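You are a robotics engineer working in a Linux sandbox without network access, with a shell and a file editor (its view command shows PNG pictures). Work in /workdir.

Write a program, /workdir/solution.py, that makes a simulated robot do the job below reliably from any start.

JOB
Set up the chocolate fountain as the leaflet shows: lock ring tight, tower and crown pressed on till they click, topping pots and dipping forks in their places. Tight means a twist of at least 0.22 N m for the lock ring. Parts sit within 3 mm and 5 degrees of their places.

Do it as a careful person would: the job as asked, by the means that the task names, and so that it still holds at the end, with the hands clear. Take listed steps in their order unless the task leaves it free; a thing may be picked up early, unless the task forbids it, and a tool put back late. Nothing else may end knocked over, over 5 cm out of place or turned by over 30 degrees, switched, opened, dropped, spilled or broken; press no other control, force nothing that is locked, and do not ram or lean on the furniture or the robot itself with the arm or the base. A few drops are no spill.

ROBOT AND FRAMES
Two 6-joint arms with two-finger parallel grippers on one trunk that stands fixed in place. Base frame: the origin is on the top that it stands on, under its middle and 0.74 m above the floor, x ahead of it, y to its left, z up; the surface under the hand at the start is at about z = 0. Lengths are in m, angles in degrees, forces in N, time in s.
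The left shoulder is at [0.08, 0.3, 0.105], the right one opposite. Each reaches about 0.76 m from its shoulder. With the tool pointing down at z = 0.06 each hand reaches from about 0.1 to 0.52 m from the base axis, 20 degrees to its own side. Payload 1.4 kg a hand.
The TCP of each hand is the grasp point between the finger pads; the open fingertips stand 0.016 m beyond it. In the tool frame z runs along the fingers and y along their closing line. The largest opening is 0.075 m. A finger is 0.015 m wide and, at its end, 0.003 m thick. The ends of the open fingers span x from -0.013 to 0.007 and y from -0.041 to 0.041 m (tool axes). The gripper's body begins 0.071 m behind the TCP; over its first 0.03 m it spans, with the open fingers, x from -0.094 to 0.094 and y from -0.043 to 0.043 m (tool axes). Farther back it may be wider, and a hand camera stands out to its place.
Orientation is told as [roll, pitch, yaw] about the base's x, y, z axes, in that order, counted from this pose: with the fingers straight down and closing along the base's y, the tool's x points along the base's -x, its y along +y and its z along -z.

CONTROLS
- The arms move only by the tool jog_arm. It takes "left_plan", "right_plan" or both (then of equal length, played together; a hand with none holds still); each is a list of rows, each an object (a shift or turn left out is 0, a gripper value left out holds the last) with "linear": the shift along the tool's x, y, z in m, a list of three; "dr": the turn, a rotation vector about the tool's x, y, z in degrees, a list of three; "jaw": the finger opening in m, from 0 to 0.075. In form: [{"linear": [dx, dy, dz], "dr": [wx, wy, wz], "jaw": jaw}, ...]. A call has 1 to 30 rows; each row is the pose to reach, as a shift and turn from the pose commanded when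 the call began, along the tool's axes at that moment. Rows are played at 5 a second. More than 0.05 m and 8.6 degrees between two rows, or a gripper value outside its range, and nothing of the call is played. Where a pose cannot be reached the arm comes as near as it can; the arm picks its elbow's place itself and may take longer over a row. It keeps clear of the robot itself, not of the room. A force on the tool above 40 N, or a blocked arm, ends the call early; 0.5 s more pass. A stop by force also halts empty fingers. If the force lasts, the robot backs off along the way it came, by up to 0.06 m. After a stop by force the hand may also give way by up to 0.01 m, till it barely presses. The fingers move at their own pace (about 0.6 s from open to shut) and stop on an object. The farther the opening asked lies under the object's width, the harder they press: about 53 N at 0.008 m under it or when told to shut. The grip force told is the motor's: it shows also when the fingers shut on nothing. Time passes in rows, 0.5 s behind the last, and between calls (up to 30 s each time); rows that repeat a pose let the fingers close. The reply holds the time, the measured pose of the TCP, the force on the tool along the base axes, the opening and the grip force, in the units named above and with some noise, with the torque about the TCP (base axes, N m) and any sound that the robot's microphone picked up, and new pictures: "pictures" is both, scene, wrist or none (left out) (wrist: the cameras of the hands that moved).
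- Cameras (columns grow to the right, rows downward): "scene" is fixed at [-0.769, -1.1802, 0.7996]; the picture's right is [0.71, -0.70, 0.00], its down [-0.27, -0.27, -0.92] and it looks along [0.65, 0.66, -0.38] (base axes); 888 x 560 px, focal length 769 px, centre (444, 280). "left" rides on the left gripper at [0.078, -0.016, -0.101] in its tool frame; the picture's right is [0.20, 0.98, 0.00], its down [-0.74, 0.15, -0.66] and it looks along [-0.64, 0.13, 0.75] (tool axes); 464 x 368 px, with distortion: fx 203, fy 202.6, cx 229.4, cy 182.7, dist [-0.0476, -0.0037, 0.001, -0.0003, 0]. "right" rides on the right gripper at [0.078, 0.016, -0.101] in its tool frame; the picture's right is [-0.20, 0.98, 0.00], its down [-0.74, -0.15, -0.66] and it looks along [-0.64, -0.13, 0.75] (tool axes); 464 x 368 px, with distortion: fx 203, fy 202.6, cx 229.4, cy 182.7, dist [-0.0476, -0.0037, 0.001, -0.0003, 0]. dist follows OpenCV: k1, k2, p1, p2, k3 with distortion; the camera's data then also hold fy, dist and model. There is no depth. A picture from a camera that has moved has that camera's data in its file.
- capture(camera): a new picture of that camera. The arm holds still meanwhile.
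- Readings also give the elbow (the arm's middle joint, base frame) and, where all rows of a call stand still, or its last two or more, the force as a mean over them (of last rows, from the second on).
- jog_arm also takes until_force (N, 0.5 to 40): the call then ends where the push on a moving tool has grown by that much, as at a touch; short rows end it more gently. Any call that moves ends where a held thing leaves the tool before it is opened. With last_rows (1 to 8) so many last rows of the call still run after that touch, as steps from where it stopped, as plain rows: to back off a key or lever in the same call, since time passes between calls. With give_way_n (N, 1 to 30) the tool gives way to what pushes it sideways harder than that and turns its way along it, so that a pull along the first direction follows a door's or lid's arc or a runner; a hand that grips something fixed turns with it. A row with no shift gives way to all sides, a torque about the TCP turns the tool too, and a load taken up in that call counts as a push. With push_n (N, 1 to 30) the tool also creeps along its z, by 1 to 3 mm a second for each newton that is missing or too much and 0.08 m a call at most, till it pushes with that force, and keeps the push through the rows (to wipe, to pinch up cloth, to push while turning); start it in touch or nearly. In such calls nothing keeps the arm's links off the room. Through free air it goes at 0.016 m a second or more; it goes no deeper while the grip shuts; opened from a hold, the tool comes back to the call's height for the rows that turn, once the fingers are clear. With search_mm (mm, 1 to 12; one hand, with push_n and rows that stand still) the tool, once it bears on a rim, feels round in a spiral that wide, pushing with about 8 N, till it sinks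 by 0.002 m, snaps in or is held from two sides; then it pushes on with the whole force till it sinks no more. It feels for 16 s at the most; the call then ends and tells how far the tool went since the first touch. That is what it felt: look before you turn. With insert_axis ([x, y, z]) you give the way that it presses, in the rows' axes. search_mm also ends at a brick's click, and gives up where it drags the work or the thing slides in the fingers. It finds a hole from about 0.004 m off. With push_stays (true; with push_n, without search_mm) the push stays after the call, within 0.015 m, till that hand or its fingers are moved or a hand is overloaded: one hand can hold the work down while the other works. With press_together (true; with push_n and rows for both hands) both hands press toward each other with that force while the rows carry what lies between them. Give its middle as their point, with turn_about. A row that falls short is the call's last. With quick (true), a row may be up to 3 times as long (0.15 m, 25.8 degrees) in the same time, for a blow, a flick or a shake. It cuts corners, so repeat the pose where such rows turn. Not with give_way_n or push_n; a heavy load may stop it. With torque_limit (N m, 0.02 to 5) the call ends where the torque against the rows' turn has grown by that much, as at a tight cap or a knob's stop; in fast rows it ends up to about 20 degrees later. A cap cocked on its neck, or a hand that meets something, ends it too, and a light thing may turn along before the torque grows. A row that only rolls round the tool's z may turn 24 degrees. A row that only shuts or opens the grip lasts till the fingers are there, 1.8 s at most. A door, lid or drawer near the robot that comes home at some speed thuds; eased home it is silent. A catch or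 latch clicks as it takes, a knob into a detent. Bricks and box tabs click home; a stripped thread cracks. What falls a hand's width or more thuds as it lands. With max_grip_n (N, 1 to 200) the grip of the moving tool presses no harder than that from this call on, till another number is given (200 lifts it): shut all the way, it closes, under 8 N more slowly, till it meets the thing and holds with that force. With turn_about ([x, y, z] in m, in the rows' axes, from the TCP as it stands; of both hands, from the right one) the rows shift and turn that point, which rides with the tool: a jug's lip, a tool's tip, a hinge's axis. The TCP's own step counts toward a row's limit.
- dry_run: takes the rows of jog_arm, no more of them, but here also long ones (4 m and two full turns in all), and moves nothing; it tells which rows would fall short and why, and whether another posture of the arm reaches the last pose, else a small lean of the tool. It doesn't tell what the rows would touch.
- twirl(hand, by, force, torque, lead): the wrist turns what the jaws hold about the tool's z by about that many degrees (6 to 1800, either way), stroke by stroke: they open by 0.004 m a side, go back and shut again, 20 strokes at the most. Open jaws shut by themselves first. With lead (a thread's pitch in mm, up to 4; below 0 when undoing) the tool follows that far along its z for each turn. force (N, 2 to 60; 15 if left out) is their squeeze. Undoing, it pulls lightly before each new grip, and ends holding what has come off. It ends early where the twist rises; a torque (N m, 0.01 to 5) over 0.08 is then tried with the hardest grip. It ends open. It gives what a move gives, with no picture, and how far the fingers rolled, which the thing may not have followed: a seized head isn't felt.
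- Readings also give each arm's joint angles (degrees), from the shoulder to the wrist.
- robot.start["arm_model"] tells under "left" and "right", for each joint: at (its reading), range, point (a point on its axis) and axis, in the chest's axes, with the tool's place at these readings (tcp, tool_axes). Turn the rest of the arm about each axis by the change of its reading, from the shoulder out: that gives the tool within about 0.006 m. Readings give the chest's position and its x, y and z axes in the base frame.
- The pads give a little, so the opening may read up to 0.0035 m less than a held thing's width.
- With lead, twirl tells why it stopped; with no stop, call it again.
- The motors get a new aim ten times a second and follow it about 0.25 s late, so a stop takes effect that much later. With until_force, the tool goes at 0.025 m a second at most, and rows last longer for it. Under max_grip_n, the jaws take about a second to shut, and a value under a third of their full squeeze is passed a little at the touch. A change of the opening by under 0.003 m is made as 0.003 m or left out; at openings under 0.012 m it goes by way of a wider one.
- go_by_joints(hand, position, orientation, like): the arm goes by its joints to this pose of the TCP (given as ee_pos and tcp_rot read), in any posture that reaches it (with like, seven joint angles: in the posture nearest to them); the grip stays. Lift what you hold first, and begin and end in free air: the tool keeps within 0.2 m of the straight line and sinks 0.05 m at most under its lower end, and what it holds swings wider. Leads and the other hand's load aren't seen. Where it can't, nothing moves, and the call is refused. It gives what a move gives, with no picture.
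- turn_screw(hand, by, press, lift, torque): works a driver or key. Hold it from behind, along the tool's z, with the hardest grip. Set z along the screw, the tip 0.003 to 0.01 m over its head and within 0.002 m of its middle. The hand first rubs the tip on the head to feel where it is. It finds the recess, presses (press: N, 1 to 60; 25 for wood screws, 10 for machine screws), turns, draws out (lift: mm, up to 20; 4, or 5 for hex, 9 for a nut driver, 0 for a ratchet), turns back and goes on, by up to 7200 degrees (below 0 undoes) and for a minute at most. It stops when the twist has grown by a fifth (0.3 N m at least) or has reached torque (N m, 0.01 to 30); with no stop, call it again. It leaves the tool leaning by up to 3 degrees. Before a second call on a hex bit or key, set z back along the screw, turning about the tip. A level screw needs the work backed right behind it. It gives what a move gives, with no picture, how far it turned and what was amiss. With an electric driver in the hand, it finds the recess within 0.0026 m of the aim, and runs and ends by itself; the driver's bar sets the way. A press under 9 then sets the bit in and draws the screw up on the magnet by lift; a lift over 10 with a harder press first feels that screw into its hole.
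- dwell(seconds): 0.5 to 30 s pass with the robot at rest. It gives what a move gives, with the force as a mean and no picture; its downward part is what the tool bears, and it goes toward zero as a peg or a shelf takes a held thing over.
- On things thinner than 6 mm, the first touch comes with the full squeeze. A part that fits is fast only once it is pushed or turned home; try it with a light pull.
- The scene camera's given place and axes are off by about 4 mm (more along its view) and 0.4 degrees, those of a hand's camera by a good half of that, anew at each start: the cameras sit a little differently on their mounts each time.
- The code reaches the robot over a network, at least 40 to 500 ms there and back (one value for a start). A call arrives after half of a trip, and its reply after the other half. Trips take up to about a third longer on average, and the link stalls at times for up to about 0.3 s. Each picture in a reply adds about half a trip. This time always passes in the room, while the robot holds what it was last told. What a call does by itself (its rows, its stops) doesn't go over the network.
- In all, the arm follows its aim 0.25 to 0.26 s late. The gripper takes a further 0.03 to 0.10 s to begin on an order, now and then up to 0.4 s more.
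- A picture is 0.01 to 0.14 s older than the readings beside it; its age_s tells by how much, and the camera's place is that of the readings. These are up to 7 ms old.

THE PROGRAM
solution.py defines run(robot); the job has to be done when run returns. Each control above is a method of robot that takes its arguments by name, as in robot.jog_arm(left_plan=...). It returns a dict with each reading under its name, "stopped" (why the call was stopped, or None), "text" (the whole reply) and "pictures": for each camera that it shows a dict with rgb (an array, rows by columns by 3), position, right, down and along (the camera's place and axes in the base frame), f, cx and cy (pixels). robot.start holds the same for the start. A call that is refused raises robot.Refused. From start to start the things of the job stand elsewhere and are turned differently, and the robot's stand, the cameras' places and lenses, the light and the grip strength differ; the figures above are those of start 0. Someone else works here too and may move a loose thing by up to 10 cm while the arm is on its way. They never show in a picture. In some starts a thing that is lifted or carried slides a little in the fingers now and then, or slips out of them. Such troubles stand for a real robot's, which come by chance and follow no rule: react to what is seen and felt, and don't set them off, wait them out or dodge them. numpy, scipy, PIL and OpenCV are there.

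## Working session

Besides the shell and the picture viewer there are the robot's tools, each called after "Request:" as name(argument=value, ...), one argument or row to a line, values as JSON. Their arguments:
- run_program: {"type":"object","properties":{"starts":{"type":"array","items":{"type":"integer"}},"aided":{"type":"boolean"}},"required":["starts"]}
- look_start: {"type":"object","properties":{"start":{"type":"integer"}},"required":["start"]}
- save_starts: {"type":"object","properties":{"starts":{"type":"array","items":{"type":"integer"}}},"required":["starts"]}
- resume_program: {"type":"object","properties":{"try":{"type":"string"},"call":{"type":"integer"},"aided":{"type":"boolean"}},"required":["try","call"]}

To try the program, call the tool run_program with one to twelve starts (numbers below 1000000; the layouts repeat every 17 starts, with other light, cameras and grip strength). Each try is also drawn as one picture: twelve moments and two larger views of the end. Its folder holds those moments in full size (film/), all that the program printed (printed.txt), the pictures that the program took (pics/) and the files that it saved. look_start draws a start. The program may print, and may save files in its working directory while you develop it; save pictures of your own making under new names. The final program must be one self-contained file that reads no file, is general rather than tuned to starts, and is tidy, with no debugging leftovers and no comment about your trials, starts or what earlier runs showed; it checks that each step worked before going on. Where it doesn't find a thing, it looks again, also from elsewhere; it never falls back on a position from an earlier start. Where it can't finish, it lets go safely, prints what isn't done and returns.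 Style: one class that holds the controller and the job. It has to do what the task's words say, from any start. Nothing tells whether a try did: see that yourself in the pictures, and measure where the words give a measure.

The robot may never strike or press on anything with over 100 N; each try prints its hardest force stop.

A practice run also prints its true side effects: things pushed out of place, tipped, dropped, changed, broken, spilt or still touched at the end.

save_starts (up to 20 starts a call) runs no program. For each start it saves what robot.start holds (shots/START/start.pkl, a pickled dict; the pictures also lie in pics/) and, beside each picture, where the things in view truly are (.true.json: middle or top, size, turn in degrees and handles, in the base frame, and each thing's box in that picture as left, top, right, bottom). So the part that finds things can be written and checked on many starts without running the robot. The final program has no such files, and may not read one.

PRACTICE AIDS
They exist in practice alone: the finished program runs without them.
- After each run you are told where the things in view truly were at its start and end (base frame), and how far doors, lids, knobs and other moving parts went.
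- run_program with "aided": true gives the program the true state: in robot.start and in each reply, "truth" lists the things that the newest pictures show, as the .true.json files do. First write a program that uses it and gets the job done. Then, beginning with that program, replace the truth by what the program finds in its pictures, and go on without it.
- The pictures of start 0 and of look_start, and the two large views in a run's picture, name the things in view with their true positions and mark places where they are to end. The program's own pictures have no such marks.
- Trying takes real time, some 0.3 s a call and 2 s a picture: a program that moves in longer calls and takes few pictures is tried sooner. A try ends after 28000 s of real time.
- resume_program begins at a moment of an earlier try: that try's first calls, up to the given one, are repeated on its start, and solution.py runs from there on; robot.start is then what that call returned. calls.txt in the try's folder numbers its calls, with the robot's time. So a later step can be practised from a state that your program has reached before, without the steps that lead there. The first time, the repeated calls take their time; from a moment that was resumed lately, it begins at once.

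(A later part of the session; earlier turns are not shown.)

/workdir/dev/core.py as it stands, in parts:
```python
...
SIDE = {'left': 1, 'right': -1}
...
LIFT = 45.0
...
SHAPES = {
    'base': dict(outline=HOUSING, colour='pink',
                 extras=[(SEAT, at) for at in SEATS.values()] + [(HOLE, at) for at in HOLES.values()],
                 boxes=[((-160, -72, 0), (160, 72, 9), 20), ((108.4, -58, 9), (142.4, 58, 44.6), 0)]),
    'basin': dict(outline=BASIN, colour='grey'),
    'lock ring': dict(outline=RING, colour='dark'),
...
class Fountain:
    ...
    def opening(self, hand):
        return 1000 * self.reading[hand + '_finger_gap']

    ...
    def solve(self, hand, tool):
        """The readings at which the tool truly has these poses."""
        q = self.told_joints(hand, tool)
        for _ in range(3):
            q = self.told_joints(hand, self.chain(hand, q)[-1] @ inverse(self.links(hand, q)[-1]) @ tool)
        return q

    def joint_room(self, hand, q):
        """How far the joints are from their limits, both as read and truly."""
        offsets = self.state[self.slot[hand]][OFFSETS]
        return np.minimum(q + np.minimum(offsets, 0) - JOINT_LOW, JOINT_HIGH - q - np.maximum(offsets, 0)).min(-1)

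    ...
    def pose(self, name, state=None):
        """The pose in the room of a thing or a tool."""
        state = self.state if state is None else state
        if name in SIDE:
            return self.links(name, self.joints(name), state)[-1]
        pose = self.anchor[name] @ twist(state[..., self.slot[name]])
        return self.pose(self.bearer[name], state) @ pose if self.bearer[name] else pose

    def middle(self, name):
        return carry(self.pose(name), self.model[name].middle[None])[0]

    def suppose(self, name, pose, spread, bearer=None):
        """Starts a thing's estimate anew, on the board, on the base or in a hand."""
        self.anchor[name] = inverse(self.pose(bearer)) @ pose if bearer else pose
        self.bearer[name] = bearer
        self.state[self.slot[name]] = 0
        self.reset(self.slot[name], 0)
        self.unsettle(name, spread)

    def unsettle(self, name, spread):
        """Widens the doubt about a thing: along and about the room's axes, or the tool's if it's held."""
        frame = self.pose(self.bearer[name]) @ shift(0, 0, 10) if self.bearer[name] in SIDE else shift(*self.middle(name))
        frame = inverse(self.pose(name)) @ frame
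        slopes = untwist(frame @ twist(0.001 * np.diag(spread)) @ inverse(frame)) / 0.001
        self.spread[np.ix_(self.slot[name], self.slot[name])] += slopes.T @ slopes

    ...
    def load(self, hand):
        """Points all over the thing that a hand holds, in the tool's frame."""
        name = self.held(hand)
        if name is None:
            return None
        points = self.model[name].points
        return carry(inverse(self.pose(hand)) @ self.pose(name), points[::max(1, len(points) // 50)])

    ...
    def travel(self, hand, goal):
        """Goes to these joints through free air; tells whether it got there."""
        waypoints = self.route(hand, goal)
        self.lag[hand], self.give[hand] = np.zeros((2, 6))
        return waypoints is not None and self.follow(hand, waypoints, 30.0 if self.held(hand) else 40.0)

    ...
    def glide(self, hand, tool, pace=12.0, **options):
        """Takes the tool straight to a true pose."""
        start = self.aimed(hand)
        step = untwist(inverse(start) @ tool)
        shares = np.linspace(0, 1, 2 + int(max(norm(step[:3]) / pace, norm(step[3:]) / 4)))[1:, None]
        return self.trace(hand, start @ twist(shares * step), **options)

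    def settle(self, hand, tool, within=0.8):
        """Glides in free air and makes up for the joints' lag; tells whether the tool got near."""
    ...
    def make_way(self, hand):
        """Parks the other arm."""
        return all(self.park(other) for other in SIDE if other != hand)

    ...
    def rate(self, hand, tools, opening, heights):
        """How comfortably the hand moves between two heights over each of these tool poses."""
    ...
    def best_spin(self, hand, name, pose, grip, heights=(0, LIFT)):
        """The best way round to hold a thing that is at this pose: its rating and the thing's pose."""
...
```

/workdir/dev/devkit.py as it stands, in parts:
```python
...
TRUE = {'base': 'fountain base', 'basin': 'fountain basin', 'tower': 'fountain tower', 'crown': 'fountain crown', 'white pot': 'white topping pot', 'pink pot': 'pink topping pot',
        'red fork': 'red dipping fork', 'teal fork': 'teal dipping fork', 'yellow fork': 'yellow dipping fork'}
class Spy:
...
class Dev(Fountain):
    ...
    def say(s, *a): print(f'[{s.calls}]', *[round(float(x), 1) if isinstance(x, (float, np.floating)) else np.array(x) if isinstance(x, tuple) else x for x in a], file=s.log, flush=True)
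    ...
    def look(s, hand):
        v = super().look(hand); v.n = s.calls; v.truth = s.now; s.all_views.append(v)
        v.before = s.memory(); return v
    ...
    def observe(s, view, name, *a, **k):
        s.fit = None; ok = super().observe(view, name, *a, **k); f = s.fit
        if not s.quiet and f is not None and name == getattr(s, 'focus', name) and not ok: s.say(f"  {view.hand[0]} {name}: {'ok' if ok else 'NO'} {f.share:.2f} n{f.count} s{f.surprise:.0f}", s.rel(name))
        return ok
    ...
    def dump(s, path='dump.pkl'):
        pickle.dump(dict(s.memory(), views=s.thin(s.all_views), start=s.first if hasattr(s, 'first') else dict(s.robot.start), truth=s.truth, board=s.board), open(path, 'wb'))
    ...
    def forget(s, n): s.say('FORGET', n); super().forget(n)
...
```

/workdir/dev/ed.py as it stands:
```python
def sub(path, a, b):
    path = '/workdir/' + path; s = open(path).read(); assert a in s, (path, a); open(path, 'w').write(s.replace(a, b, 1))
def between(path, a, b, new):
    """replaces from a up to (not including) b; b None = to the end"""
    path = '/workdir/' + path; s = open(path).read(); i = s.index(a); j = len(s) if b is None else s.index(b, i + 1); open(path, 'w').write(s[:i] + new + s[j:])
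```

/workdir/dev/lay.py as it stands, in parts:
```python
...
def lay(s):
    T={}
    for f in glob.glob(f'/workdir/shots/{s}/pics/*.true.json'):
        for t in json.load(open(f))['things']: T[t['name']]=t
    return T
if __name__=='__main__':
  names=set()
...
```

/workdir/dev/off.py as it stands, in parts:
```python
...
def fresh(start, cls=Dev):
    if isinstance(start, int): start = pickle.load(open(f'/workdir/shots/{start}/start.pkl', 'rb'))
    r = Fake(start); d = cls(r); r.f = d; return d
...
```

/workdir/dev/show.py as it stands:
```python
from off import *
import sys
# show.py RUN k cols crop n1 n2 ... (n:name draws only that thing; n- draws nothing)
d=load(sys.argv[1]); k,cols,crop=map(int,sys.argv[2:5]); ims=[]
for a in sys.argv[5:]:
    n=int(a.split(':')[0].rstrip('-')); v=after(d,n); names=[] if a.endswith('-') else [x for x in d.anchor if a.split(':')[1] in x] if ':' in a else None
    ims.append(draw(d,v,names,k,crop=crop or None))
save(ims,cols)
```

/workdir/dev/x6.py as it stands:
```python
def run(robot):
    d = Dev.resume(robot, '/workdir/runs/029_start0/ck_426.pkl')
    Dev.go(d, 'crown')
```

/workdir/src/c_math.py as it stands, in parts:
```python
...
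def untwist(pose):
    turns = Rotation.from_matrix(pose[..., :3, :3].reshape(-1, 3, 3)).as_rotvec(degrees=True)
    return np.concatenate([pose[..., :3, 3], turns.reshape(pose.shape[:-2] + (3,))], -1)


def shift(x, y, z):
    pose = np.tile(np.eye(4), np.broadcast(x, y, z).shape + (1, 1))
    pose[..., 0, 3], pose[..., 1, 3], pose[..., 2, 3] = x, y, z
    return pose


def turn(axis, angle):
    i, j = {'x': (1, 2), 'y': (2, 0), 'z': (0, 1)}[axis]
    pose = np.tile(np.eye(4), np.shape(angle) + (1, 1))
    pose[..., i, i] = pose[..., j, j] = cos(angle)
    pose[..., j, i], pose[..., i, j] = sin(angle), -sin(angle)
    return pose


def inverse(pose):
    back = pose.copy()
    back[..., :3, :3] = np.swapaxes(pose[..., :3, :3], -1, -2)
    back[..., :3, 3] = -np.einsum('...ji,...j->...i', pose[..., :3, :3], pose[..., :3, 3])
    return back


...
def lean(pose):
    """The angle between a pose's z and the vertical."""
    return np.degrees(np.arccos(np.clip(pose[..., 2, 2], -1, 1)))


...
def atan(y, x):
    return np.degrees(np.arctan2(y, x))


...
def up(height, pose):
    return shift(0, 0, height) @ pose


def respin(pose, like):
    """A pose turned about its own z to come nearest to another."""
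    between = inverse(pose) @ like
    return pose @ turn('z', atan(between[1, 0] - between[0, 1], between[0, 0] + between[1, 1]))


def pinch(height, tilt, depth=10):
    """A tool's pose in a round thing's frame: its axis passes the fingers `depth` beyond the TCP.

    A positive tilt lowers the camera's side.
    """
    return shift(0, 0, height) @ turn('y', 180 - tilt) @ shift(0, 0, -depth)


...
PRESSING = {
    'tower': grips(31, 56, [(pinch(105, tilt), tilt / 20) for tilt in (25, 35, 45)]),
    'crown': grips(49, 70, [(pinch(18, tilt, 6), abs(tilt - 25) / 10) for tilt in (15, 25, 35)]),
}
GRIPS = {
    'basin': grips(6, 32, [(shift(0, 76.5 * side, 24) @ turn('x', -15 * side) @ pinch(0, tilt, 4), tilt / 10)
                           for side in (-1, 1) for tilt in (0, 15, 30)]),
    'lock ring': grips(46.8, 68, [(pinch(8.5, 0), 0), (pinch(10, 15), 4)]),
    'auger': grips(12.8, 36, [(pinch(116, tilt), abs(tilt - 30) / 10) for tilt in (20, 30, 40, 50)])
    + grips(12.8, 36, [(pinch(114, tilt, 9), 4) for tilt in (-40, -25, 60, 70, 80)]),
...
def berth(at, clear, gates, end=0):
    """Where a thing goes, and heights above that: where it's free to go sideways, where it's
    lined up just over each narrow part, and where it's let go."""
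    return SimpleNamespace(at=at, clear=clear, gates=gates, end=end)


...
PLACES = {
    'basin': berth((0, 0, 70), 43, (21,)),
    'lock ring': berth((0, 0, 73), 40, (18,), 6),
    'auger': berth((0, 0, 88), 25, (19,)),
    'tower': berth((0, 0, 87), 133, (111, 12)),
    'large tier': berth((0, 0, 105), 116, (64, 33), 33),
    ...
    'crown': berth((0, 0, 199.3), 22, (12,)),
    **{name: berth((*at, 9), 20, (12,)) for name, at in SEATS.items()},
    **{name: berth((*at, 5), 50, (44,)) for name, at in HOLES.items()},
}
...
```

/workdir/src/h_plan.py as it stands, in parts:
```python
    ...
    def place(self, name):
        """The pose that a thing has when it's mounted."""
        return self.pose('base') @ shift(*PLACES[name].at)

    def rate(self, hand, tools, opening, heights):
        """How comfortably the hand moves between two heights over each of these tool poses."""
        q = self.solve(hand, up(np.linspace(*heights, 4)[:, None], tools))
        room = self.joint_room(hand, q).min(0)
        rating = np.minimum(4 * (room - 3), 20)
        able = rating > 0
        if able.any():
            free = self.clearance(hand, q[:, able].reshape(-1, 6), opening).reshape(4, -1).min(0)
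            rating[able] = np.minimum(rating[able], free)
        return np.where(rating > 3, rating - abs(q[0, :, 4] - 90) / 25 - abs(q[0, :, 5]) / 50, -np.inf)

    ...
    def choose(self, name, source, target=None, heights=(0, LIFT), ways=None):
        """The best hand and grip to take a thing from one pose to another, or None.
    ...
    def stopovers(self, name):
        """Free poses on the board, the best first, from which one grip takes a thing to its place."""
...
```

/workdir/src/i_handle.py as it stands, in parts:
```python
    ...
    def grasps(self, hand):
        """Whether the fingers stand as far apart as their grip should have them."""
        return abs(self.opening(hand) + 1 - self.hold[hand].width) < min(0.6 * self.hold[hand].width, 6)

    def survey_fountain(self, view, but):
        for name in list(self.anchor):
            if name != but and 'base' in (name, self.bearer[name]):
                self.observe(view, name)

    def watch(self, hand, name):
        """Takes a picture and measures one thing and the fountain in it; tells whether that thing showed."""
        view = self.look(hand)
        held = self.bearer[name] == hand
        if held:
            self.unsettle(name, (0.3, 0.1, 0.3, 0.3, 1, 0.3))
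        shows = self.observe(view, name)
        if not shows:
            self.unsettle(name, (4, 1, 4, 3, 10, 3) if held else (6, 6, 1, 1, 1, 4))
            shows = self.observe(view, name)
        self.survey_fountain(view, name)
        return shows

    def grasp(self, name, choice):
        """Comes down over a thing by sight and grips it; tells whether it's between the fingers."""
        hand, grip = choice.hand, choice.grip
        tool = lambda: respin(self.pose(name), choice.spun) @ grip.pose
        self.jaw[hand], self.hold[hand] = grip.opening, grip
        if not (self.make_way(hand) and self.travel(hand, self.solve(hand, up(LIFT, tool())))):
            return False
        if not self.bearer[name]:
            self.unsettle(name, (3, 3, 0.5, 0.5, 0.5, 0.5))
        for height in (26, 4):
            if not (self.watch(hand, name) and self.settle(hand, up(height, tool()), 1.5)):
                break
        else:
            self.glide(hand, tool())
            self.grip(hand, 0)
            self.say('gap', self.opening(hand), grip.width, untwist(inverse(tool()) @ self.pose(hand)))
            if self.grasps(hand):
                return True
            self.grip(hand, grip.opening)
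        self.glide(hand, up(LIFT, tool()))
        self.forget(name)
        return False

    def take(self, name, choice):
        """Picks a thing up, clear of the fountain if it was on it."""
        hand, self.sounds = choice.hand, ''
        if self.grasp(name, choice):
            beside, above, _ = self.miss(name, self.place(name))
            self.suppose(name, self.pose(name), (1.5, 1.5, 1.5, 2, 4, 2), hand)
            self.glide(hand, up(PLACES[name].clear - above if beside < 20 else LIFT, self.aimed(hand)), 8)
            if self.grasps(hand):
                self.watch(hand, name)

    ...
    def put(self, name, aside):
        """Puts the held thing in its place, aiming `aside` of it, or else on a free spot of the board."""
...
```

```bash
cd /workdir; W=200 dev/log
```

```text
/workdir/runs/030_start0
[426] fetch crown ('right', 23, 35)
[434] gap 47.4 49 [0.8 -0.7 0.7 -0.1 0.1 -0.2]
[442] align 0.5 -1.1 0.0 [-0.4 0.4 228.7] lean 0.0 true [1 2 228] 0
[444] sink 1 [1.8 8.4 0.3] [-0.7, 1.1, 5.1] [0.7 1.7 226.2] lean 0.3 true [2 3 226] 1
[446] sink 1 [1.4 8.6 0.8] [0.0, 0.0, 3.6] [1.4 2.4 226.4] lean 0.8 true [3 4 226] 1
[448] sink 1 [0.3 1.5 0.3] [0.6, 0.0, 1.8] [-0.8 -1. 219.3] lean 0.3 true [1 0 219] 1
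[449] !! jog_arm None {'heard': 'snap'}
[449] pressed 8 snap [-1.8, -2.6, 6.4] [1.4 -0.1 1.7 0. 0.5 -0. ]
[454] released [0.64, 0.66]
[454] INSTALL crown True [0. 0. 217.8] lean 0.0 true [0 0 218] 0 t=918.8
[454] CHECKPOINT crown 136s 16:56:58
[454] fetch white pot ('left', 20, -15)
[458] !! jog_arm None {'left hand out of reach, approached as far as the arm can': 'row 3 (row 3: joint 4 at its end (1 is at the shoulder); short by 0.008 m and 6.0 degrees)'}
[459] !! jog_arm None {'left hand out of reach, approached as far as the arm can': 'row 1 (row 1: joint 4 at its end (1 is at the shoulder); short by 0.006 m and 3.0 degrees)'}
[459] FORGET white pot
[475] FIND white pot True [0.58, 0.56, 0.15, 0.14, 0.12] [299.7 422.5 21.7] lean 17.2 true [298 419 22] 17
[475] fetch white pot ('left', 18, 40)
[482] gap 45.9 47 [1.1 -0.3 2. -0.2 0.1 -0. ]
[490] align 1.6 -1.8 0.4 [64.9 110.8 43.2] lean 0.4 true [65 114 45] 1
[494] align 0.5 0.3 0.1 [66.8 110.5 45.3] lean 0.1 true [67 113 47] 2
[496] sink 1 [2.1 3.3 0.3] [0.0, 0.1, -0.6] [66.2 108.7 36.3] lean 0.3 true [66 111 38] 2
[500] released [0.55, 0.48]
[500] INSTALL white pot True [66.3 110.7 33. ] lean 0.0 true [66 109 34] 0 t=1002.2
[500] CHECKPOINT white pot 271s 16:59:13
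[500] fetch pink pot ('left', 20, 30)
[510] gap 46.2 47 [3.3 -0. 1.4 0.3 0.4 0.2]
[518] align 1.0 -2.2 1.1 [-1. 129.2 42.9] lean 1.1 true [-2 129 44] 2
[520] align 1.3 -0.1 1.0 [0.2 128. 44.9] lean 1.0 true [-1 128 46] 3
[523] align 0.4 -0.7 0.2 [-0.1 129.3 44.3] lean 0.2 true [-1 130 45] 2
[525] l pink pot: NO 0.32 n104 s1 [0.5 128. 33.8] lean 0.2 true [0 128 35] 2
[525] l pink pot: NO 0.42 n100 s1 [0.5 128. 33.8] lean 0.2 true [0 128 35] 2
[525] sink 1 [1.3 0.9 0.2] [1.2, 0.1, 0.5] [0.3 127.9 33.9] lean 0.2 true [0 128 35] 2
[529] released [0.5, 0.54]
[529] INSTALL pink pot True [-0.2 129. 33. ] lean 0.0 true [0 128 34] 0 t=1044.6
[529] CHECKPOINT pink pot 346s 17:00:29
[529] fetch yellow fork ('right', 23, 15)
[538] gap 11.2 12 [-0.7 0.6 -0.1 0.1 -0.2 -0.1]
[546] align 1.9 0.3 0.4 [4.1 -130.5 109.8] lean 0.4 true [4 -130 110] 0
[549] align 1.4 -0.2 0.3 [6. -132.3 109.3] lean 0.3 true [6 -132 110] 1
[551] align 1.1 0.0 0.1 [6.1 -131.7 109.5] lean 0.1 true [6 -131 110] 1
[553] sink 33 [0.1 30.7 0.3] [0.7, 1.4, 0.9] [5.3 -131.6 96.2] lean 0.3 true [5 -131 97] 1
[555] sink 0 [0.9 7. 0.2] [-0.5, -0.3, 6.1] [4.8 -131. 72.5] lean 0.2 true [5 -131 73] 0
[560] align 2.0 -0.2 1.0 [3.8 -131.4 109.3] lean 1.0 true [4 -132 110] 0
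[564] align 1.5 0.5 0.6 [3.7 -129.3 110. ] lean 0.6 true [4 -129 111] 1
[566] align 1.2 0.4 0.5 [3.9 -129.6 109.9] lean 0.5 true [4 -130 111] 1
[568] sink 33 [1.3 31.8 0.4] [0.1, 1.8, 0.6] [5.1 -130.8 97.3] lean 0.4 true [4 -131 98] 0
[570] sink 0 [1.4 6.8 0.4] [-1.5, -1.5, 4.7] [4.8 -130.5 72.3] lean 0.4 true [4 -131 73] 1
[577] align 0.2 -0.5 0.2 [5.4 -133.2 109. ] lean 0.2 true [5 -133 110] 0
[579] sink 33 [0.6 32.8 0.3] [0.8, 1.6, 0.9] [5.6 -132.9 98.4] lean 0.3 true [5 -133 100] 0
[581] sink 0 [1.6 6.6 0.9] [-0.3, 0.0, 6.1] [5.6 -132.6 72.2] lean 0.9 true [5 -133 73] 1
[588] align 0.4 -0.4 0.2 [6.2 -130. 109.1] lean 0.2 true [6 -130 111] 0
[590] sink 33 [1.3 32.6 0.3] [1.9, 0.8, 0.3] [5.4 -130.7 98.1] lean 0.3 true [5 -131 99] 0
[592] r yellow fork: NO 0.33 n37 s0 [6.4 -129.9 72. ] lean 0.4 true [6 -131 73] 0
[592] sink 0 [15.3 2.1 8.8] [-0.6, 0.1, 6.5] [12.9 -126.9 67. ] lean 8.8 true [6 -131 73] 0
[596] released [0.62, 0.76]
[596] fetch yellow fork ('right', 23, 15)
[603] gap 11.2 12 [0.2 0.3 0.3 0.2 -0.1 -0.1]
[611] align 1.9 0.7 0.8 [4.5 -131.5 110.2] lean 0.8 true [0 -135 117] 4
[613] align 0.5 0.3 0.1 [3. -131.9 109.8] lean 0.1 true [-2 -136 117] 4
[615] sink 33 [1. 34. 0.3] [-0.6, 0.1, 0.8] [4.4 -132.4 99.6] lean 0.3 true [-1 -137 106] 4
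[617] r yellow fork: NO 0.19 n61 s3 [30. -101.3 89.3] lean 9.5 true [13 -120 101] 29
[617] sink 0 [59.3 24.6 20.5] [1.3, 1.9, 9.3] [32.6 -102.9 86.8] lean 20.5 true [13 -120 101] 29
[622] align 1.8 0.5 1.2 [7.3 -132.6 110. ] lean 1.2 true [-12 -136 130] 50
[626] align 0.9 -1.2 0.7 [6.3 -132. 108.3] lean 0.7 true [-12 -135 130] 51
[628] sink 33 [1.4 30.6 0.1] [-0.1, -0.3, 0.4] [8. -132.3 96.1] lean 0.1 true [-11 -135 119] 52
[630] r yellow fork: NO 0.41 n41 s3 [7.9 -132. 65.1] lean 0.0 true [-11 -136 88] 52
[630] sink 0 [9.4 -0.7 6.7] [0.6, 0.2, 0.7] [9.4 -130.7 64.4] lean 6.7 true [-11 -136 88] 52
[634] released [0.28, 0.23]
[634] r yellow fork: NO 0.16 n52 s1 [5.1 -131.5 65.5] lean 0.0 true [13 -153 60] 90
[634] FORGET yellow fork
[687] FIND yellow fork False [] 
[739] FIND yellow fork False [] 
[789] FIND yellow fork False [] 
[840] FIND yellow fork False [] 
[893] FIND yellow fork False [] 
[941] FIND yellow fork False [] 
[992] FIND yellow fork False [] 
[1039] FIND yellow fork False [] 
[1039] INSTALL yellow fork False t=2149.1
[1039] CHECKPOINT yellow fork 1943s 17:27:06
```

```bash
cd /workdir/dev; python show.py 030 2 3 600 "551:yellow" "555:yellow" "596:yellow" "606:yellow" "613:yellow" "626:yellow" 2>&1 | tail -3; sed -n '597,607p' ../runs/030_start0/calls.txt
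```

```text
  File "/workdir/dev/off.py", line 32, in at
    v = next(v for v in d.all_views if v.n == n); m = v.before
StopIteration
597 1170.0 s jog_arm
598 1170.3 s capture
599 1173.0 s jog_arm
600 1173.4 s capture
601 1176.1 s jog_arm
602 1177.2 s jog_arm
603 1178.9 s jog_arm
604 1181.0 s jog_arm
605 1181.3 s capture
606 1184.9 s jog_arm
607 1185.3 s capture
```

```bash
cd /workdir/dev; python show.py 030 2 3 600 "551:yellow" "555:yellow" "596:yellow" "605:yellow" "613:yellow" "626:yellow" 2>&1 | tail -3; python - <<'E'
import pickle
D=pickle.load(open('/workdir/runs/030_start0/dump.pkl','rb'))
for v in D['views']:
    if 590<v['n']<614: t=v['truth'].get('yellow dipping fork'); print(v['n'], t and (t['centre'],t['tilt'],t['foot_top_z']))
E
```

```text
592 ([0.233, -0.108, 0.073], 0, [0.021, 0.126])
596 ([0.23, -0.106, 0.074], 4, [0.021, 0.126])
598 ([0.23, -0.106, 0.074], 4, [0.021, 0.126])
600 ([0.23, -0.106, 0.074], 4, [0.021, 0.126])
605 ([0.231, -0.107, 0.119], 4, [0.066, 0.172])
607 ([0.226, -0.113, 0.123], 5, [0.07, 0.176])
611 ([0.227, -0.112, 0.117], 4, [0.064, 0.169])
613 ([0.225, -0.113, 0.117], 4, [0.064, 0.17])
```

View /workdir/v/a.png

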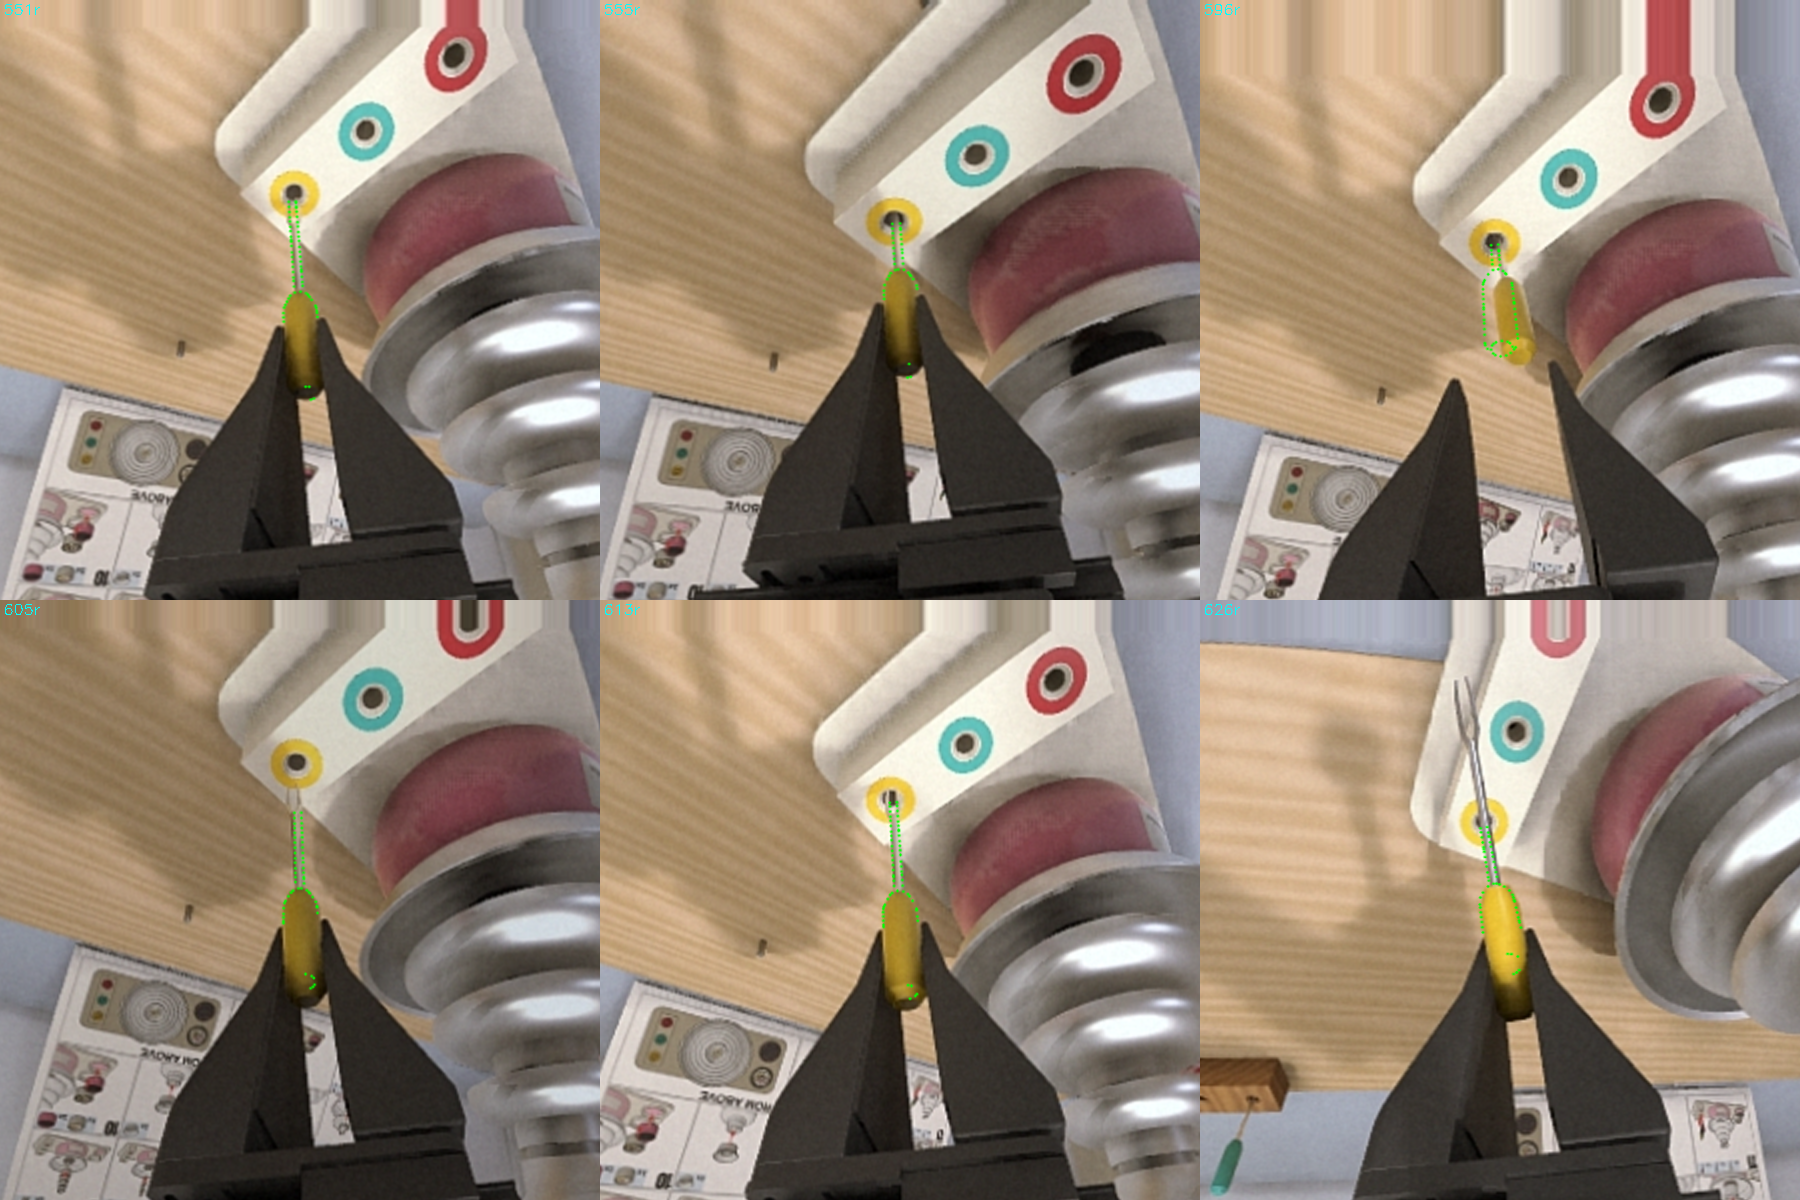

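```bash
cd /workdir; sed -n '/^def run(robot)/,$p' runs/013_start18/solution.py | cut -c1-220; cat runs/013_start18/dev.txt | head -40 | cut -c1-200
```

```text
def run(robot):
    d = Dev(robot)
    try:
        d.park('right'); d.say(d.find_base('left'))
        for hand in SIDE:
            d.say('cal', d.calibrate(hand, 8))
            P = np.mgrid[170:560:30, 15:520:30, 25:26].reshape(3, -1).T * [1., SIDE[hand], 1]
            V = d.survey(hand, P); d.say('survey', len(V), time.time() - d.t0)
            for v in V: v.survey = True
            d.park(hand)
    finally: d.dump()
  v0 l base: share 0.73 n 608 sur 1.8 at [235.  111.5  59.5] lean 0.0 err [-7.   5.5 -0.5] tilt 0
True
  v1 l base: share 0.77 n 616 sur 1.4 at [235.  110.1  59.5] lean 0.0 err [-7.   4.1 -0.5] tilt 0
  v2 l base: share 0.63 n 888 sur 3.4 at [234.3 108.9  59.5] lean 0.0 err [-7.7  2.9 -0.5] tilt 0
  v3 l base: share 0.70 n 775 sur 11.3 at [236.1 109.2  59.5] lean 0.0 err [-5.9  3.2 -0.5] tilt 0
  v4 l base: share 0.64 n 680 sur 8.9 at [235.3 107.8  59.5] lean 0.0 err [-6.7  1.8 -0.5] tilt 0
  v5 l base: share 0.58 n 699 sur 2.5 at [235.2 107.6  59.5] lean 0.0 err [-6.8  1.6 -0.5] tilt 0
  v6 l base: share 0.68 n 592 sur 4.4 at [235.3 107.7  59.5] lean 0.0 err [-6.7  1.7 -0.5] tilt 0
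  v7 l base: share 0.70 n 666 sur 3.6 at [235.2 108.   59.5] lean 0.0 err [-6.8  2.  -0.5] tilt 0
  v8 l base: share 0.70 n 781 sur 1.5 at [235.2 108.   59.5] lean 0.0 err [-6.8  2.  -0.5] tilt 0
cal 8
  v10 l base: share 0.77 n 325 sur 3.3 at [235.3 107.5  59.5] lean 0.0 err [-6.7  1.5 -0.5] tilt 0
  v11 l base: share 0.86 n 99 sur 0.9 at [235.2 107.7  59.5] lean 0.0 err [-6.8  1.7 -0.5] tilt 0
  v12 l base: share 0.74 n 669 sur 2.7 at [235.  107.7  59.5] lean 0.0 err [-7.   1.7 -0.5] tilt 0
  v13 l base: share 0.70 n 165 sur 1.4 at [235.  107.8  59.5] lean 0.0 err [-7.   1.8 -0.5] tilt 0
  v14 l base: share 0.74 n 386 sur 5.1 at [235.  107.8  59.5] lean 0.0 err [-7.   1.8 -0.5] tilt 0
  v15 l base: share 0.54 n 138 sur 5.8 at [235.4 107.4  59.5] lean 0.0 err [-6.6  1.4 -0.5] tilt 0
  v16 l base: share 0.76 n 569 sur 3.6 at [235.4 107.3  59.5] lean 0.0 err [-6.6  1.3 -0.5] tilt 0
  v17 l base: share 0.75 n 588 sur 4.6 at [235.4 107.4  59.5] lean 0.0 err [-6.6  1.4 -0.5] tilt 0
survey 8 105.87252759933472
  v18 r base: share 0.69 n 656 sur 5.2 at [243.1 108.   59.5] lean 0.0 err [ 1.1  2.  -0.5] tilt 0
  v19 r base: share 0.65 n 649 sur 5.9 at [244.  109.4  59.5] lean 0.0 err [ 2.   3.4 -0.5] tilt 0
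  v20 r base: share 0.70 n 534 sur 2.4 at [243.4 109.2  59.5] lean 0.0 err [ 1.4  3.2 -0.5] tilt 0
  v21 r base: share 0.64 n 777 sur 5.4 at [243.9 109.8  59.5] lean 0.0 err [ 1.9  3.8 -0.5] tilt 0
  v22 r base: share 0.59 n 708 sur 2.0 at [244.3 109.8  59.5] lean 0.0 err [ 2.3  3.8 -0.5] tilt 0
  v23 r base: share 0.57 n 674 sur 1.0 at [244.4 109.6  59.5] lean 0.0 err [ 2.4  3.6 -0.5] tilt 0
  v24 r base: share 0.64 n 536 sur 1.1 at [244.4 109.7  59.5] lean 0.0 err [ 2.4  3.7 -0.5] tilt 0
  v25 r base: share 0.71 n 364 sur 6.7 at [244.  109.3  59.5] lean 0.0 err [ 2.   3.3 -0.5] tilt 0
cal 8
  v28 r base: share 0.82 n 155 sur 1.2 at [244.3 109.5  59.5] lean 0.0 err [ 2.3  3.5 -0.5] tilt 0
  v29 r base: share 0.68 n 19 sur 0.9 at [244.2 109.3  59.5] lean 0.0 err [ 2.2  3.3 -0.5] tilt 0
  v30 r base: share 0.77 n 151 sur 2.0 at [244.4 109.5  59.5] lean 0.0 err [ 2.4  3.5 -0.5] tilt 0
  v31 r base: share 0.75 n 13 sur 0.6 at [244.5 109.6  59.5] lean 0.0 err [ 2.5  3.6 -0.5] tilt 0
  v32 r base: share 0.76 n 452 sur 1.3 at [244.5 109.5  59.5] lean 0.0 err [ 2.5  3.5 -0.5] tilt 0
  v34 r base: share 0.70 n 329 sur 6.5 at [244.5 109.7  59.5] lean 0.0 err [ 2.5  3.7 -0.5] tilt 0
survey 8 199.4109537601471
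```

```bash
cd /workdir; python - <<'E'
import sys; sys.path.insert(0,'dev')
from ed import *
sub('src/c_math.py', "berth((*at, 9), 20, (12,))", "berth((*at, 10), 20, (11,))")
sub('src/c_math.py', "berth((*at, 5), 50, (44,))", "berth((*at, 12.4), 46, (37,))")
between('src/i_handle.py', "    def watch(", "    def take(", '''    def watch(self, hand, name):
        """Takes a picture and measures one thing and the fountain in it; tells whether that thing showed."""
        view = self.look(hand)
        held = self.bearer[name] in SIDE
        if held:
            self.unsettle(name, (0.3, 0.1, 0.3, 0.3, 1, 0.3))
        shows = self.observe(view, name, 0.38 if held else 0.45)
        if not shows:
            spread = self.spread.copy()
            self.unsettle(name, (4, 1, 4, 3, 10, 3) if held else (6, 6, 1, 1, 1, 4))
            shows = self.observe(view, name, 0.52)
            if not shows:
                self.spread = spread
        self.survey_fountain(view, name)
        return shows

    def grasp(self, name, choice):
        """Comes down over a thing by sight and grips it; tells whether it's between the fingers."""
        hand, grip = choice.hand, choice.grip
        tool = lambda: respin(self.pose(name), choice.spun) @ grip.pose
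        self.jaw[hand], self.hold[hand] = grip.opening, grip
        if not (self.make_way(hand) and self.travel(hand, self.solve(hand, up(LIFT, tool())))):
            return False
        if not self.bearer[name]:
            self.unsettle(name, (3, 3, 0.5, 0.5, 0.5, 0.5))
        for height in (26, 4):
            there = self.watch(hand, name)
            if not (there and self.joint_room(hand, self.solve(hand, tool())) > 2
                    and self.settle(hand, up(height, tool()), 1.5)):
                break
        else:
            self.glide(hand, tool())
            self.grip(hand, 0)
            self.say('gap', self.opening(hand), grip.width, untwist(inverse(tool()) @ self.pose(hand)))
            there = self.grasps(hand)
            if there:
                return True
            self.grip(hand, grip.opening)
        if height < 26:
            self.glide(hand, up(LIFT - height, self.pose(hand)))
        if not there:
            self.forget(name)
        return False

''')
sub('src/h_plan.py', "rating = np.minimum(4 * (room - 3), 20)", "rating = np.minimum(3 * (room - 3), 20)")
E
cat > dev/t12.py <<'E'
from off import *
from lay import lay
import sys
def world(s, head=90):
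    d=fresh(s); T=lay(s); d.floor=48; d.board_doubt=4
    for h in SIDE: put(d,h,np.array([-15, -35, 85, 70, 90, 0.0]))
    a=np.array(T['auger']['centre'])*1000; d.board=a*[1,1,0]+[-65,135,0]
    for n in SHAPES:
        t=T.get(TRUE.get(n,n))
        if t is None:
            k={'red fork':-42,'yellow fork':0,'teal fork':42}[n]; t=dict(centre=(d.board+[137,-360+k,66])/1000,yaw=0,tilt=0)
        c=np.array(t['centre'])*1000
        if n=='base': P=shift(c[0],c[1],8)@turn('z',t['yaw'])
        elif n=='tower' and t['tilt']: P=shift(*c)@turn('z',t['yaw']+head)@turn('y',94.8)@shift(0,0,-60)
        else: P=shift(*c)@turn('y',t['tilt'])@shift(*-d.model[n].middle)
        d.suppose(n,P,np.zeros(6))
    return d
tag=lambda c: f"{c.hand[0]}{c.merit:.0f}@{atan(c.grip.pose[0,2],-c.grip.pose[2,2]):.0f}" if c else 'NONE'
if __name__=='__main__':
  for s in map(int,sys.argv[1:]):
    d=world(s); out=[]; t0=time.time()
    for n in PLACES:
        c=d.choose(n,d.pose(n)); t=tag(c)
        if not c:
            for k,spot in enumerate(d.stopovers(n)):
                c=d.choose(n,d.pose(n),spot)
                if c: t=f"via{k}[{tag(c)}>{tag(d.choose(n,spot))}]"; break
        d.suppose(n,d.place(n),np.zeros(6),'base')
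        if n in PRESSING or n=='lock ring': t+='+'+tag(d.choose(n,d.pose(n),d.pose(n),ways=PRESSING.get(n,GRIPS[n][:1])))
        out.append(f"{n[:2]}:"+t)
    print(s,*out,f'{time.time()-t0:.0f}s',flush=True)
E
dev/mk.sh dev/x6.py; cd dev; export OMP_NUM_THREADS=1 OPENBLAS_NUM_THREADS=1; (python t12.py 0 1 2 3 4 5 6 7 8 > /tmp/a.txt 2>&1 &  python t12.py 9 10 11 12 13 14 15 16 > /tmp/b.txt 2>&1; wait); cat /tmp/a.txt /tmp/b.txt
```

```text
0 ba:l23@0 lo:l20@15+l14@0 au:r24@30 to:r5@-60+l22@35 la:r21@30 me:r15@40 sm:r24@30 cr:l23@35+l23@35 wh:l19@30 pi:l20@30 ye:r23@15 te:r22@15 re:r22@15 5s
1 ba:l23@0 lo:l20@15+l17@0 au:l24@30 to:NONE+r22@35 la:l21@30 me:r15@40 sm:r23@40 cr:l23@35+l23@35 wh:l22@0 pi:l9@30 ye:r22@30 te:r22@30 re:r21@30 14s
2 ba:l23@0 lo:r20@15+l15@0 au:r24@30 to:r8@-60+r22@35 la:r21@30 me:r15@40 sm:r24@30 cr:l23@35+r23@35 wh:l21@-15 pi:l20@-15 ye:r23@15 te:r22@15 re:r22@15 5s
3 ba:l23@0 lo:l20@0+l16@0 au:r24@30 to:r1@75+r22@35 la:l20@40 me:r15@40 sm:r23@30 cr:l23@35+r23@35 wh:l23@0 pi:via0[l20@30>l22@0] ye:r22@30 te:r15@45 re:r16@60 6s
4 ba:l23@0 lo:l16@0+l11@0 au:r24@30 to:NONE+l22@35 la:r21@30 me:r15@40 sm:r24@30 cr:l23@35+l23@35 wh:l21@-15 pi:l20@40 ye:r23@15 te:r22@15 re:r22@15 11s
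5 ba:l23@0 lo:l19@15+l14@0 au:r24@30 to:NONE+r22@35 la:r21@30 me:r15@40 sm:r24@30 cr:l22@35+r23@35 wh:l21@0 pi:l20@30 ye:r23@15 te:r22@30 re:r22@15 12s
6 ba:l23@0 lo:l21@0+l17@0 au:r24@30 to:NONE+r22@35 la:l21@30 me:r15@40 sm:r23@40 cr:l23@35+r23@35 wh:l21@-15 pi:l17@40 ye:r23@15 te:r22@15 re:r23@15 11s
7 ba:l23@0 lo:l20@0+l16@0 au:r24@30 to:r1@-60+l22@35 la:r21@30 me:r15@40 sm:r24@30 cr:l22@35+l23@35 wh:l20@-15 pi:l22@0 ye:r23@15 te:r23@15 re:r23@15 5s
8 ba:l23@0 lo:l20@15+l11@0 au:r24@30 to:r22@45+l22@35 la:r21@30 me:r15@40 sm:r24@30 cr:via0[l9@15>l21@35]+l23@35 wh:l20@-15 pi:l20@30 ye:r23@15 te:r22@15 re:r22@15 6s
9 ba:l23@0 lo:l20@15+r14@0 au:r24@30 to:NONE+r22@35 la:r19@30 me:r16@40 sm:r24@30 cr:r4@25+r23@35 wh:l19@40 pi:l21@30 ye:r23@15 te:r22@15 re:r22@15 15s
10 ba:l23@0 lo:l20@15+l7@0 au:r24@30 to:r16@85+l22@35 la:l21@30 me:r15@40 sm:r24@30 cr:l23@35+l23@35 wh:l22@0 pi:l20@-15 ye:r21@30 te:r22@30 re:r21@30 5s
11 ba:l23@0 lo:l20@15+l15@0 au:r24@30 to:r8@-60+l22@35 la:r21@30 me:r15@40 sm:r24@30 cr:r23@35+l23@35 wh:l19@30 pi:l20@30 ye:r23@15 te:r22@15 re:r22@15 4s
12 ba:l23@0 lo:r20@15+r14@0 au:r24@30 to:r8@-60+r22@35 la:r19@30 me:r16@40 sm:r24@30 cr:l23@35+r23@35 wh:l21@-15 pi:l21@30 ye:r23@15 te:r22@15 re:r22@15 5s
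13 ba:l23@0 lo:r20@15+l15@0 au:r24@30 to:NONE+l22@35 la:r21@30 me:r15@40 sm:r24@30 cr:r23@35+l23@35 wh:l23@0 pi:l11@0 ye:r22@30 te:r18@30 re:r18@30 15s
14 ba:l23@0 lo:l21@0+l16@0 au:r24@30 to:r17@75+l22@35 la:r21@30 me:r15@40 sm:r24@30 cr:l23@35+l23@35 wh:l18@40 pi:l20@30 ye:r23@15 te:r23@15 re:r22@15 5s
15 ba:l23@0 lo:r19@15+r15@0 au:r24@30 to:NONE+l22@35 la:r21@30 me:via1[r7@0>r20@30] sm:r24@30 cr:l23@35+r23@35 wh:l20@40 pi:l19@30 ye:r21@30 te:r22@30 re:r22@30 15s
16 ba:l23@0 lo:l20@15+l15@0 au:r24@30 to:NONE+r22@35 la:r21@30 me:r15@40 sm:r24@30 cr:l23@35+r23@35 wh:l20@0 pi:via0[l21@30>r21@0] ye:r22@30 te:r21@30 re:r21@30 12s
```

```bash
cd /workdir/dev; cat > t16.py <<'E'
from t12 import *
G = [(h, t) for h in (80,) for t in (-90, -75, -60, -45, -30, 30, 45, 55, 65, 75, 85, 95)]
print('    ', *[f'{t:4}' for h, t in G])
for s in map(int, sys.argv[1:]):
    d = world(s)
    for n in ('basin', 'lock ring', 'auger'): d.suppose(n, d.place(n), np.zeros(6), 'base')
    n = 'tower'; P = d.pose(n); row = lambda pose, hs: [max((d.best_spin(hand, n, pose, SimpleNamespace(pose=pinch(h, t, 4), opening=60), hs)[0], hand[0]) for hand in SIDE) for h, t in G]
    f = lambda R: ' '.join(f'{a}{r:3.0f}' if r > -1e9 else '   .' for r, a in R)
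    print(f'{s:2} S', f(row(P, (0, 45))), f'head {atan(P[1,2],P[0,2]):.0f}', d.middle(n)[:2] - d.board[:2])
    print(f'   T', f(row(d.place(n), (0, 133))))
    print(f'   U', f(row(shift(400, 0, 8) , (0, 30)))) if s == 1 else None
E
python t16.py 1 3 4 5 6 9 13 15 16
```

```text
      -90  -75  -60  -45  -30   30   45   55   65   75   85   95
 1 S    .    .    .    .    .    .    .    .    .    .    .    . head 9 [142. -98.]
   T    .    . l 13    .    .    . r 20 r 20 r 20 r 20 r 20 r 12
   U    .    . r 16 l 17 r 17 r 20 r 20 r 20 r 20 r  7    .    .
 3 S    .    .    .    .    .    .    .    .    . r  3    .    . head 163 [120.  -4.]
   T    .    . r 10    .    .    . r 20 r 20 r 20 r 20 r 20 r 12
 4 S    .    .    .    .    .    .    .    .    .    .    .    . head 60 [ 132. -186.]
   T    .    . l 14 l  1    .    . l 20 l 20 l 20 l 20 l 20 r 13
 5 S    .    .    .    .    .    .    .    .    .    .    .    . head 26 [ 81. -75.]
   T    .    . r 14    .    .    . r 20 r 20 r 20 r 20 r 20 r 13
 6 S    .    .    .    .    .    .    .    .    .    .    .    . head 3 [ 142. -173.]
   T    .    . r 13    .    .    . r 20 r 20 r 20 r 20 r 20 r 12
 9 S r  7    .    .    .    .    .    .    .    .    .    .    . head 171 [151. -41.]
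   T    .    . r 14    .    .    . r 20 r 20 r 20 r 20 r 20 l 12
13 S    .    .    .    .    .    .    .    .    .    .    .    . head 25 [ 130. -204.]
   T    .    . l 14 l -0    .    . l 20 l 20 l 20 l 20 l 20 r 12
15 S r 19 r 14    .    .    .    .    .    .    .    .    .    . head 138 [ 120. -197.]
   T    .    . r  9    .    .    . l 20 l 20 l 20 l 20 l 20 l 13
16 S r 18 r 10    .    .    .    .    .    .    .    .    . r  5 head -66 [  67. -212.]
   T    .    . r 14 r  0    .    . r 20 r 20 r 20 r 20 r 20 r 12
```

```bash
cd /workdir/dev; cat > t16.py <<'E'
from t12 import *
T = (-125, -110, -95, -75, -60, -45, 45, 55, 65, 75, 85, 95, 110, 125)
print('        ', *[f'{t:4}' for t in T])
for s in map(int, sys.argv[1:]):
    d = world(s)
    for n in ('basin', 'lock ring', 'auger'): d.suppose(n, d.place(n), np.zeros(6), 'base')
    n = 'tower'; P = d.pose(n)
    def one(hand, pose, g, op, hs):
        keep = d.anchor[n]; d.suppose(n, pose, np.zeros(6)); poses = pose @ turn('z', np.arange(0, 360, 5.0)); r = d.rate(hand, poses @ g, op, hs)
        if lean(pose) > 45: r[abs((poses @ g)[:, 2, 1]) > 0.36] = -np.inf
        d.anchor[n] = keep; return r.max()
    f = lambda R: ' '.join(f'{a}{r:3.0f}' if r > -1e9 else '   .' for r, a in R)
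    for h, w in ((20, 46), (50, 41), (80, 36), (107, 31)):
        row = lambda pose, hs: [max((one(hand, pose, pinch(h, t, 8), w + 18, hs), hand[0]) for hand in SIDE) for t in T]
        print(f'{s:2} S {h:3}', f(row(P, (0, 45))), f'head {atan(P[1,2],P[0,2]):.0f} {d.middle(n)[:2] - d.board[:2]}' if h == 20 else '')
        if s == 1: print(f'   T {h:3}', f(row(d.place(n), (0, 133))))
E
python t16.py 1 3 4 5 6 9 13 15 16
```

```text
         -125 -110  -95  -75  -60  -45   45   55   65   75   85   95  110  125
 1 S  20    .    .    .    .    .    .    .    .    .    .    . l 19 r 19 r 19 head 9 [142. -98.]
   T  20    .    .    .    .    .    .    .    . r 14 r 20 r  7    .    .    .
 1 S  50    .    .    .    .    .    .    .    .    .    .    .    . r 19 r 19 
   T  50    .    .    .    .    . l  3 r 10 r 17 r 20 r 20 r 20 r 16    .    .
 1 S  80    .    .    .    .    .    .    .    .    .    .    .    . l  2 r 19 
   T  80    .    .    .    . l 11    . r 20 r 20 r 20 r 20 r 20 r 16    .    .
 1 S 107    .    .    .    .    .    .    .    .    .    .    .    .    . l  8 
   T 107    .    .    . r 13 r  4    . l 20 r 20 r 20 r 20 r 20 r 14    .    .
 3 S  20    .    .    . r 19 l 20 l 20    .    .    .    .    .    .    .    . head 163 [120.  -4.]
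 3 S  50    .    .    . l 20 r 10 r 11    .    . r  0    .    .    .    .    . 
 3 S  80    .    . r 16    .    .    .    .    .    . r  3    .    .    .    . 
 3 S 107    .    . r 18    .    .    .    .    .    .    .    .    .    .    . 
 4 S  20    .    .    .    .    .    .    .    .    .    . r 19 r 19 r 19 r 19 head 60 [ 132. -186.]
 4 S  50    .    .    .    .    .    .    .    .    .    . r 18 r 19 r 19 r 18 
 4 S  80    .    .    .    .    .    .    .    .    .    .    . r 19 r 19 r 18 
 4 S 107    .    .    .    .    .    .    .    .    .    .    . r 12 r 19 r 18 
 5 S  20    .    . l 15 l  2    .    .    .    .    . l 16 l 18 r 19 r 20 r 20 head 26 [ 81. -75.]
 5 S  50    .    . l 17 l  1    .    .    .    .    . l 17 l 18 l 18 r 20 r 19 
 5 S  80    . l 12 l 18    .    .    .    .    .    .    . l 14 l 18 r 20 r 19 
 5 S 107    . l 10 l 11    .    .    .    .    .    .    .    . l 12 r 20 r 19 
 6 S  20    .    .    .    .    .    .    .    .    .    . r  7 r 19 r 19 r 19 head 3 [ 142. -173.]
 6 S  50    .    .    .    .    .    .    .    .    .    .    .    . r 19 r 19 
 6 S  80    .    .    .    .    .    .    .    .    .    .    .    .    . r 19 
 6 S 107    .    .    .    .    .    .    .    .    .    .    .    .    . r  3 
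 9 S  20    .    .    .    . r 19 l 13    .    .    .    .    .    .    .    . head 171 [151. -41.]
 9 S  50    .    .    . r 15    .    .    .    .    .    .    .    .    .    . 
 9 S  80    .    .    .    .    .    .    .    .    .    .    .    .    .    . 
 9 S 107    .    . r 19    .    .    .    .    .    .    .    .    .    .    . 
13 S  20    .    .    .    .    .    .    .    .    .    .    . r 20 r 20 r 20 head 25 [ 130. -204.]
13 S  50    .    .    .    .    .    .    .    .    .    .    . r 10 r 20 r 19 
13 S  80    .    .    .    .    .    .    .    .    .    .    .    . r 20 r 19 
13 S 107    .    .    .    .    .    .    .    .    .    .    .    .    . r 19 
15 S  20    .    . r 12 r 19 r 18 r 12    .    .    .    .    .    .    .    . head 138 [ 120. -197.]
15 S  50    .    . r 14 r 19 r 18 r  2    .    .    .    .    .    .    .    . 
15 S  80    . r  6 r 19 r 16    .    .    .    .    .    .    .    .    .    . 
15 S 107    . r 12 r 19    .    .    .    .    .    .    .    .    .    .    . 
16 S  20 r  2 r 18 r 18 r 17 r 17    .    .    .    . r 16 r 18 r 18 r 18 l 20 head -66 [  67. -212.]
16 S  50 r 10 r 12 r 18 r 17 r 13    .    .    .    . r  4 r 18 r 18 r 18 r 17 
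16 S  80 r  5 r 12 r 18 r 17 r  4    .    .    .    .    .    . r  5 r 18 r 17 
16 S 107    . r 11 r  3    .    .    .    .    .    .    .    .    . r  3 r 11 
```

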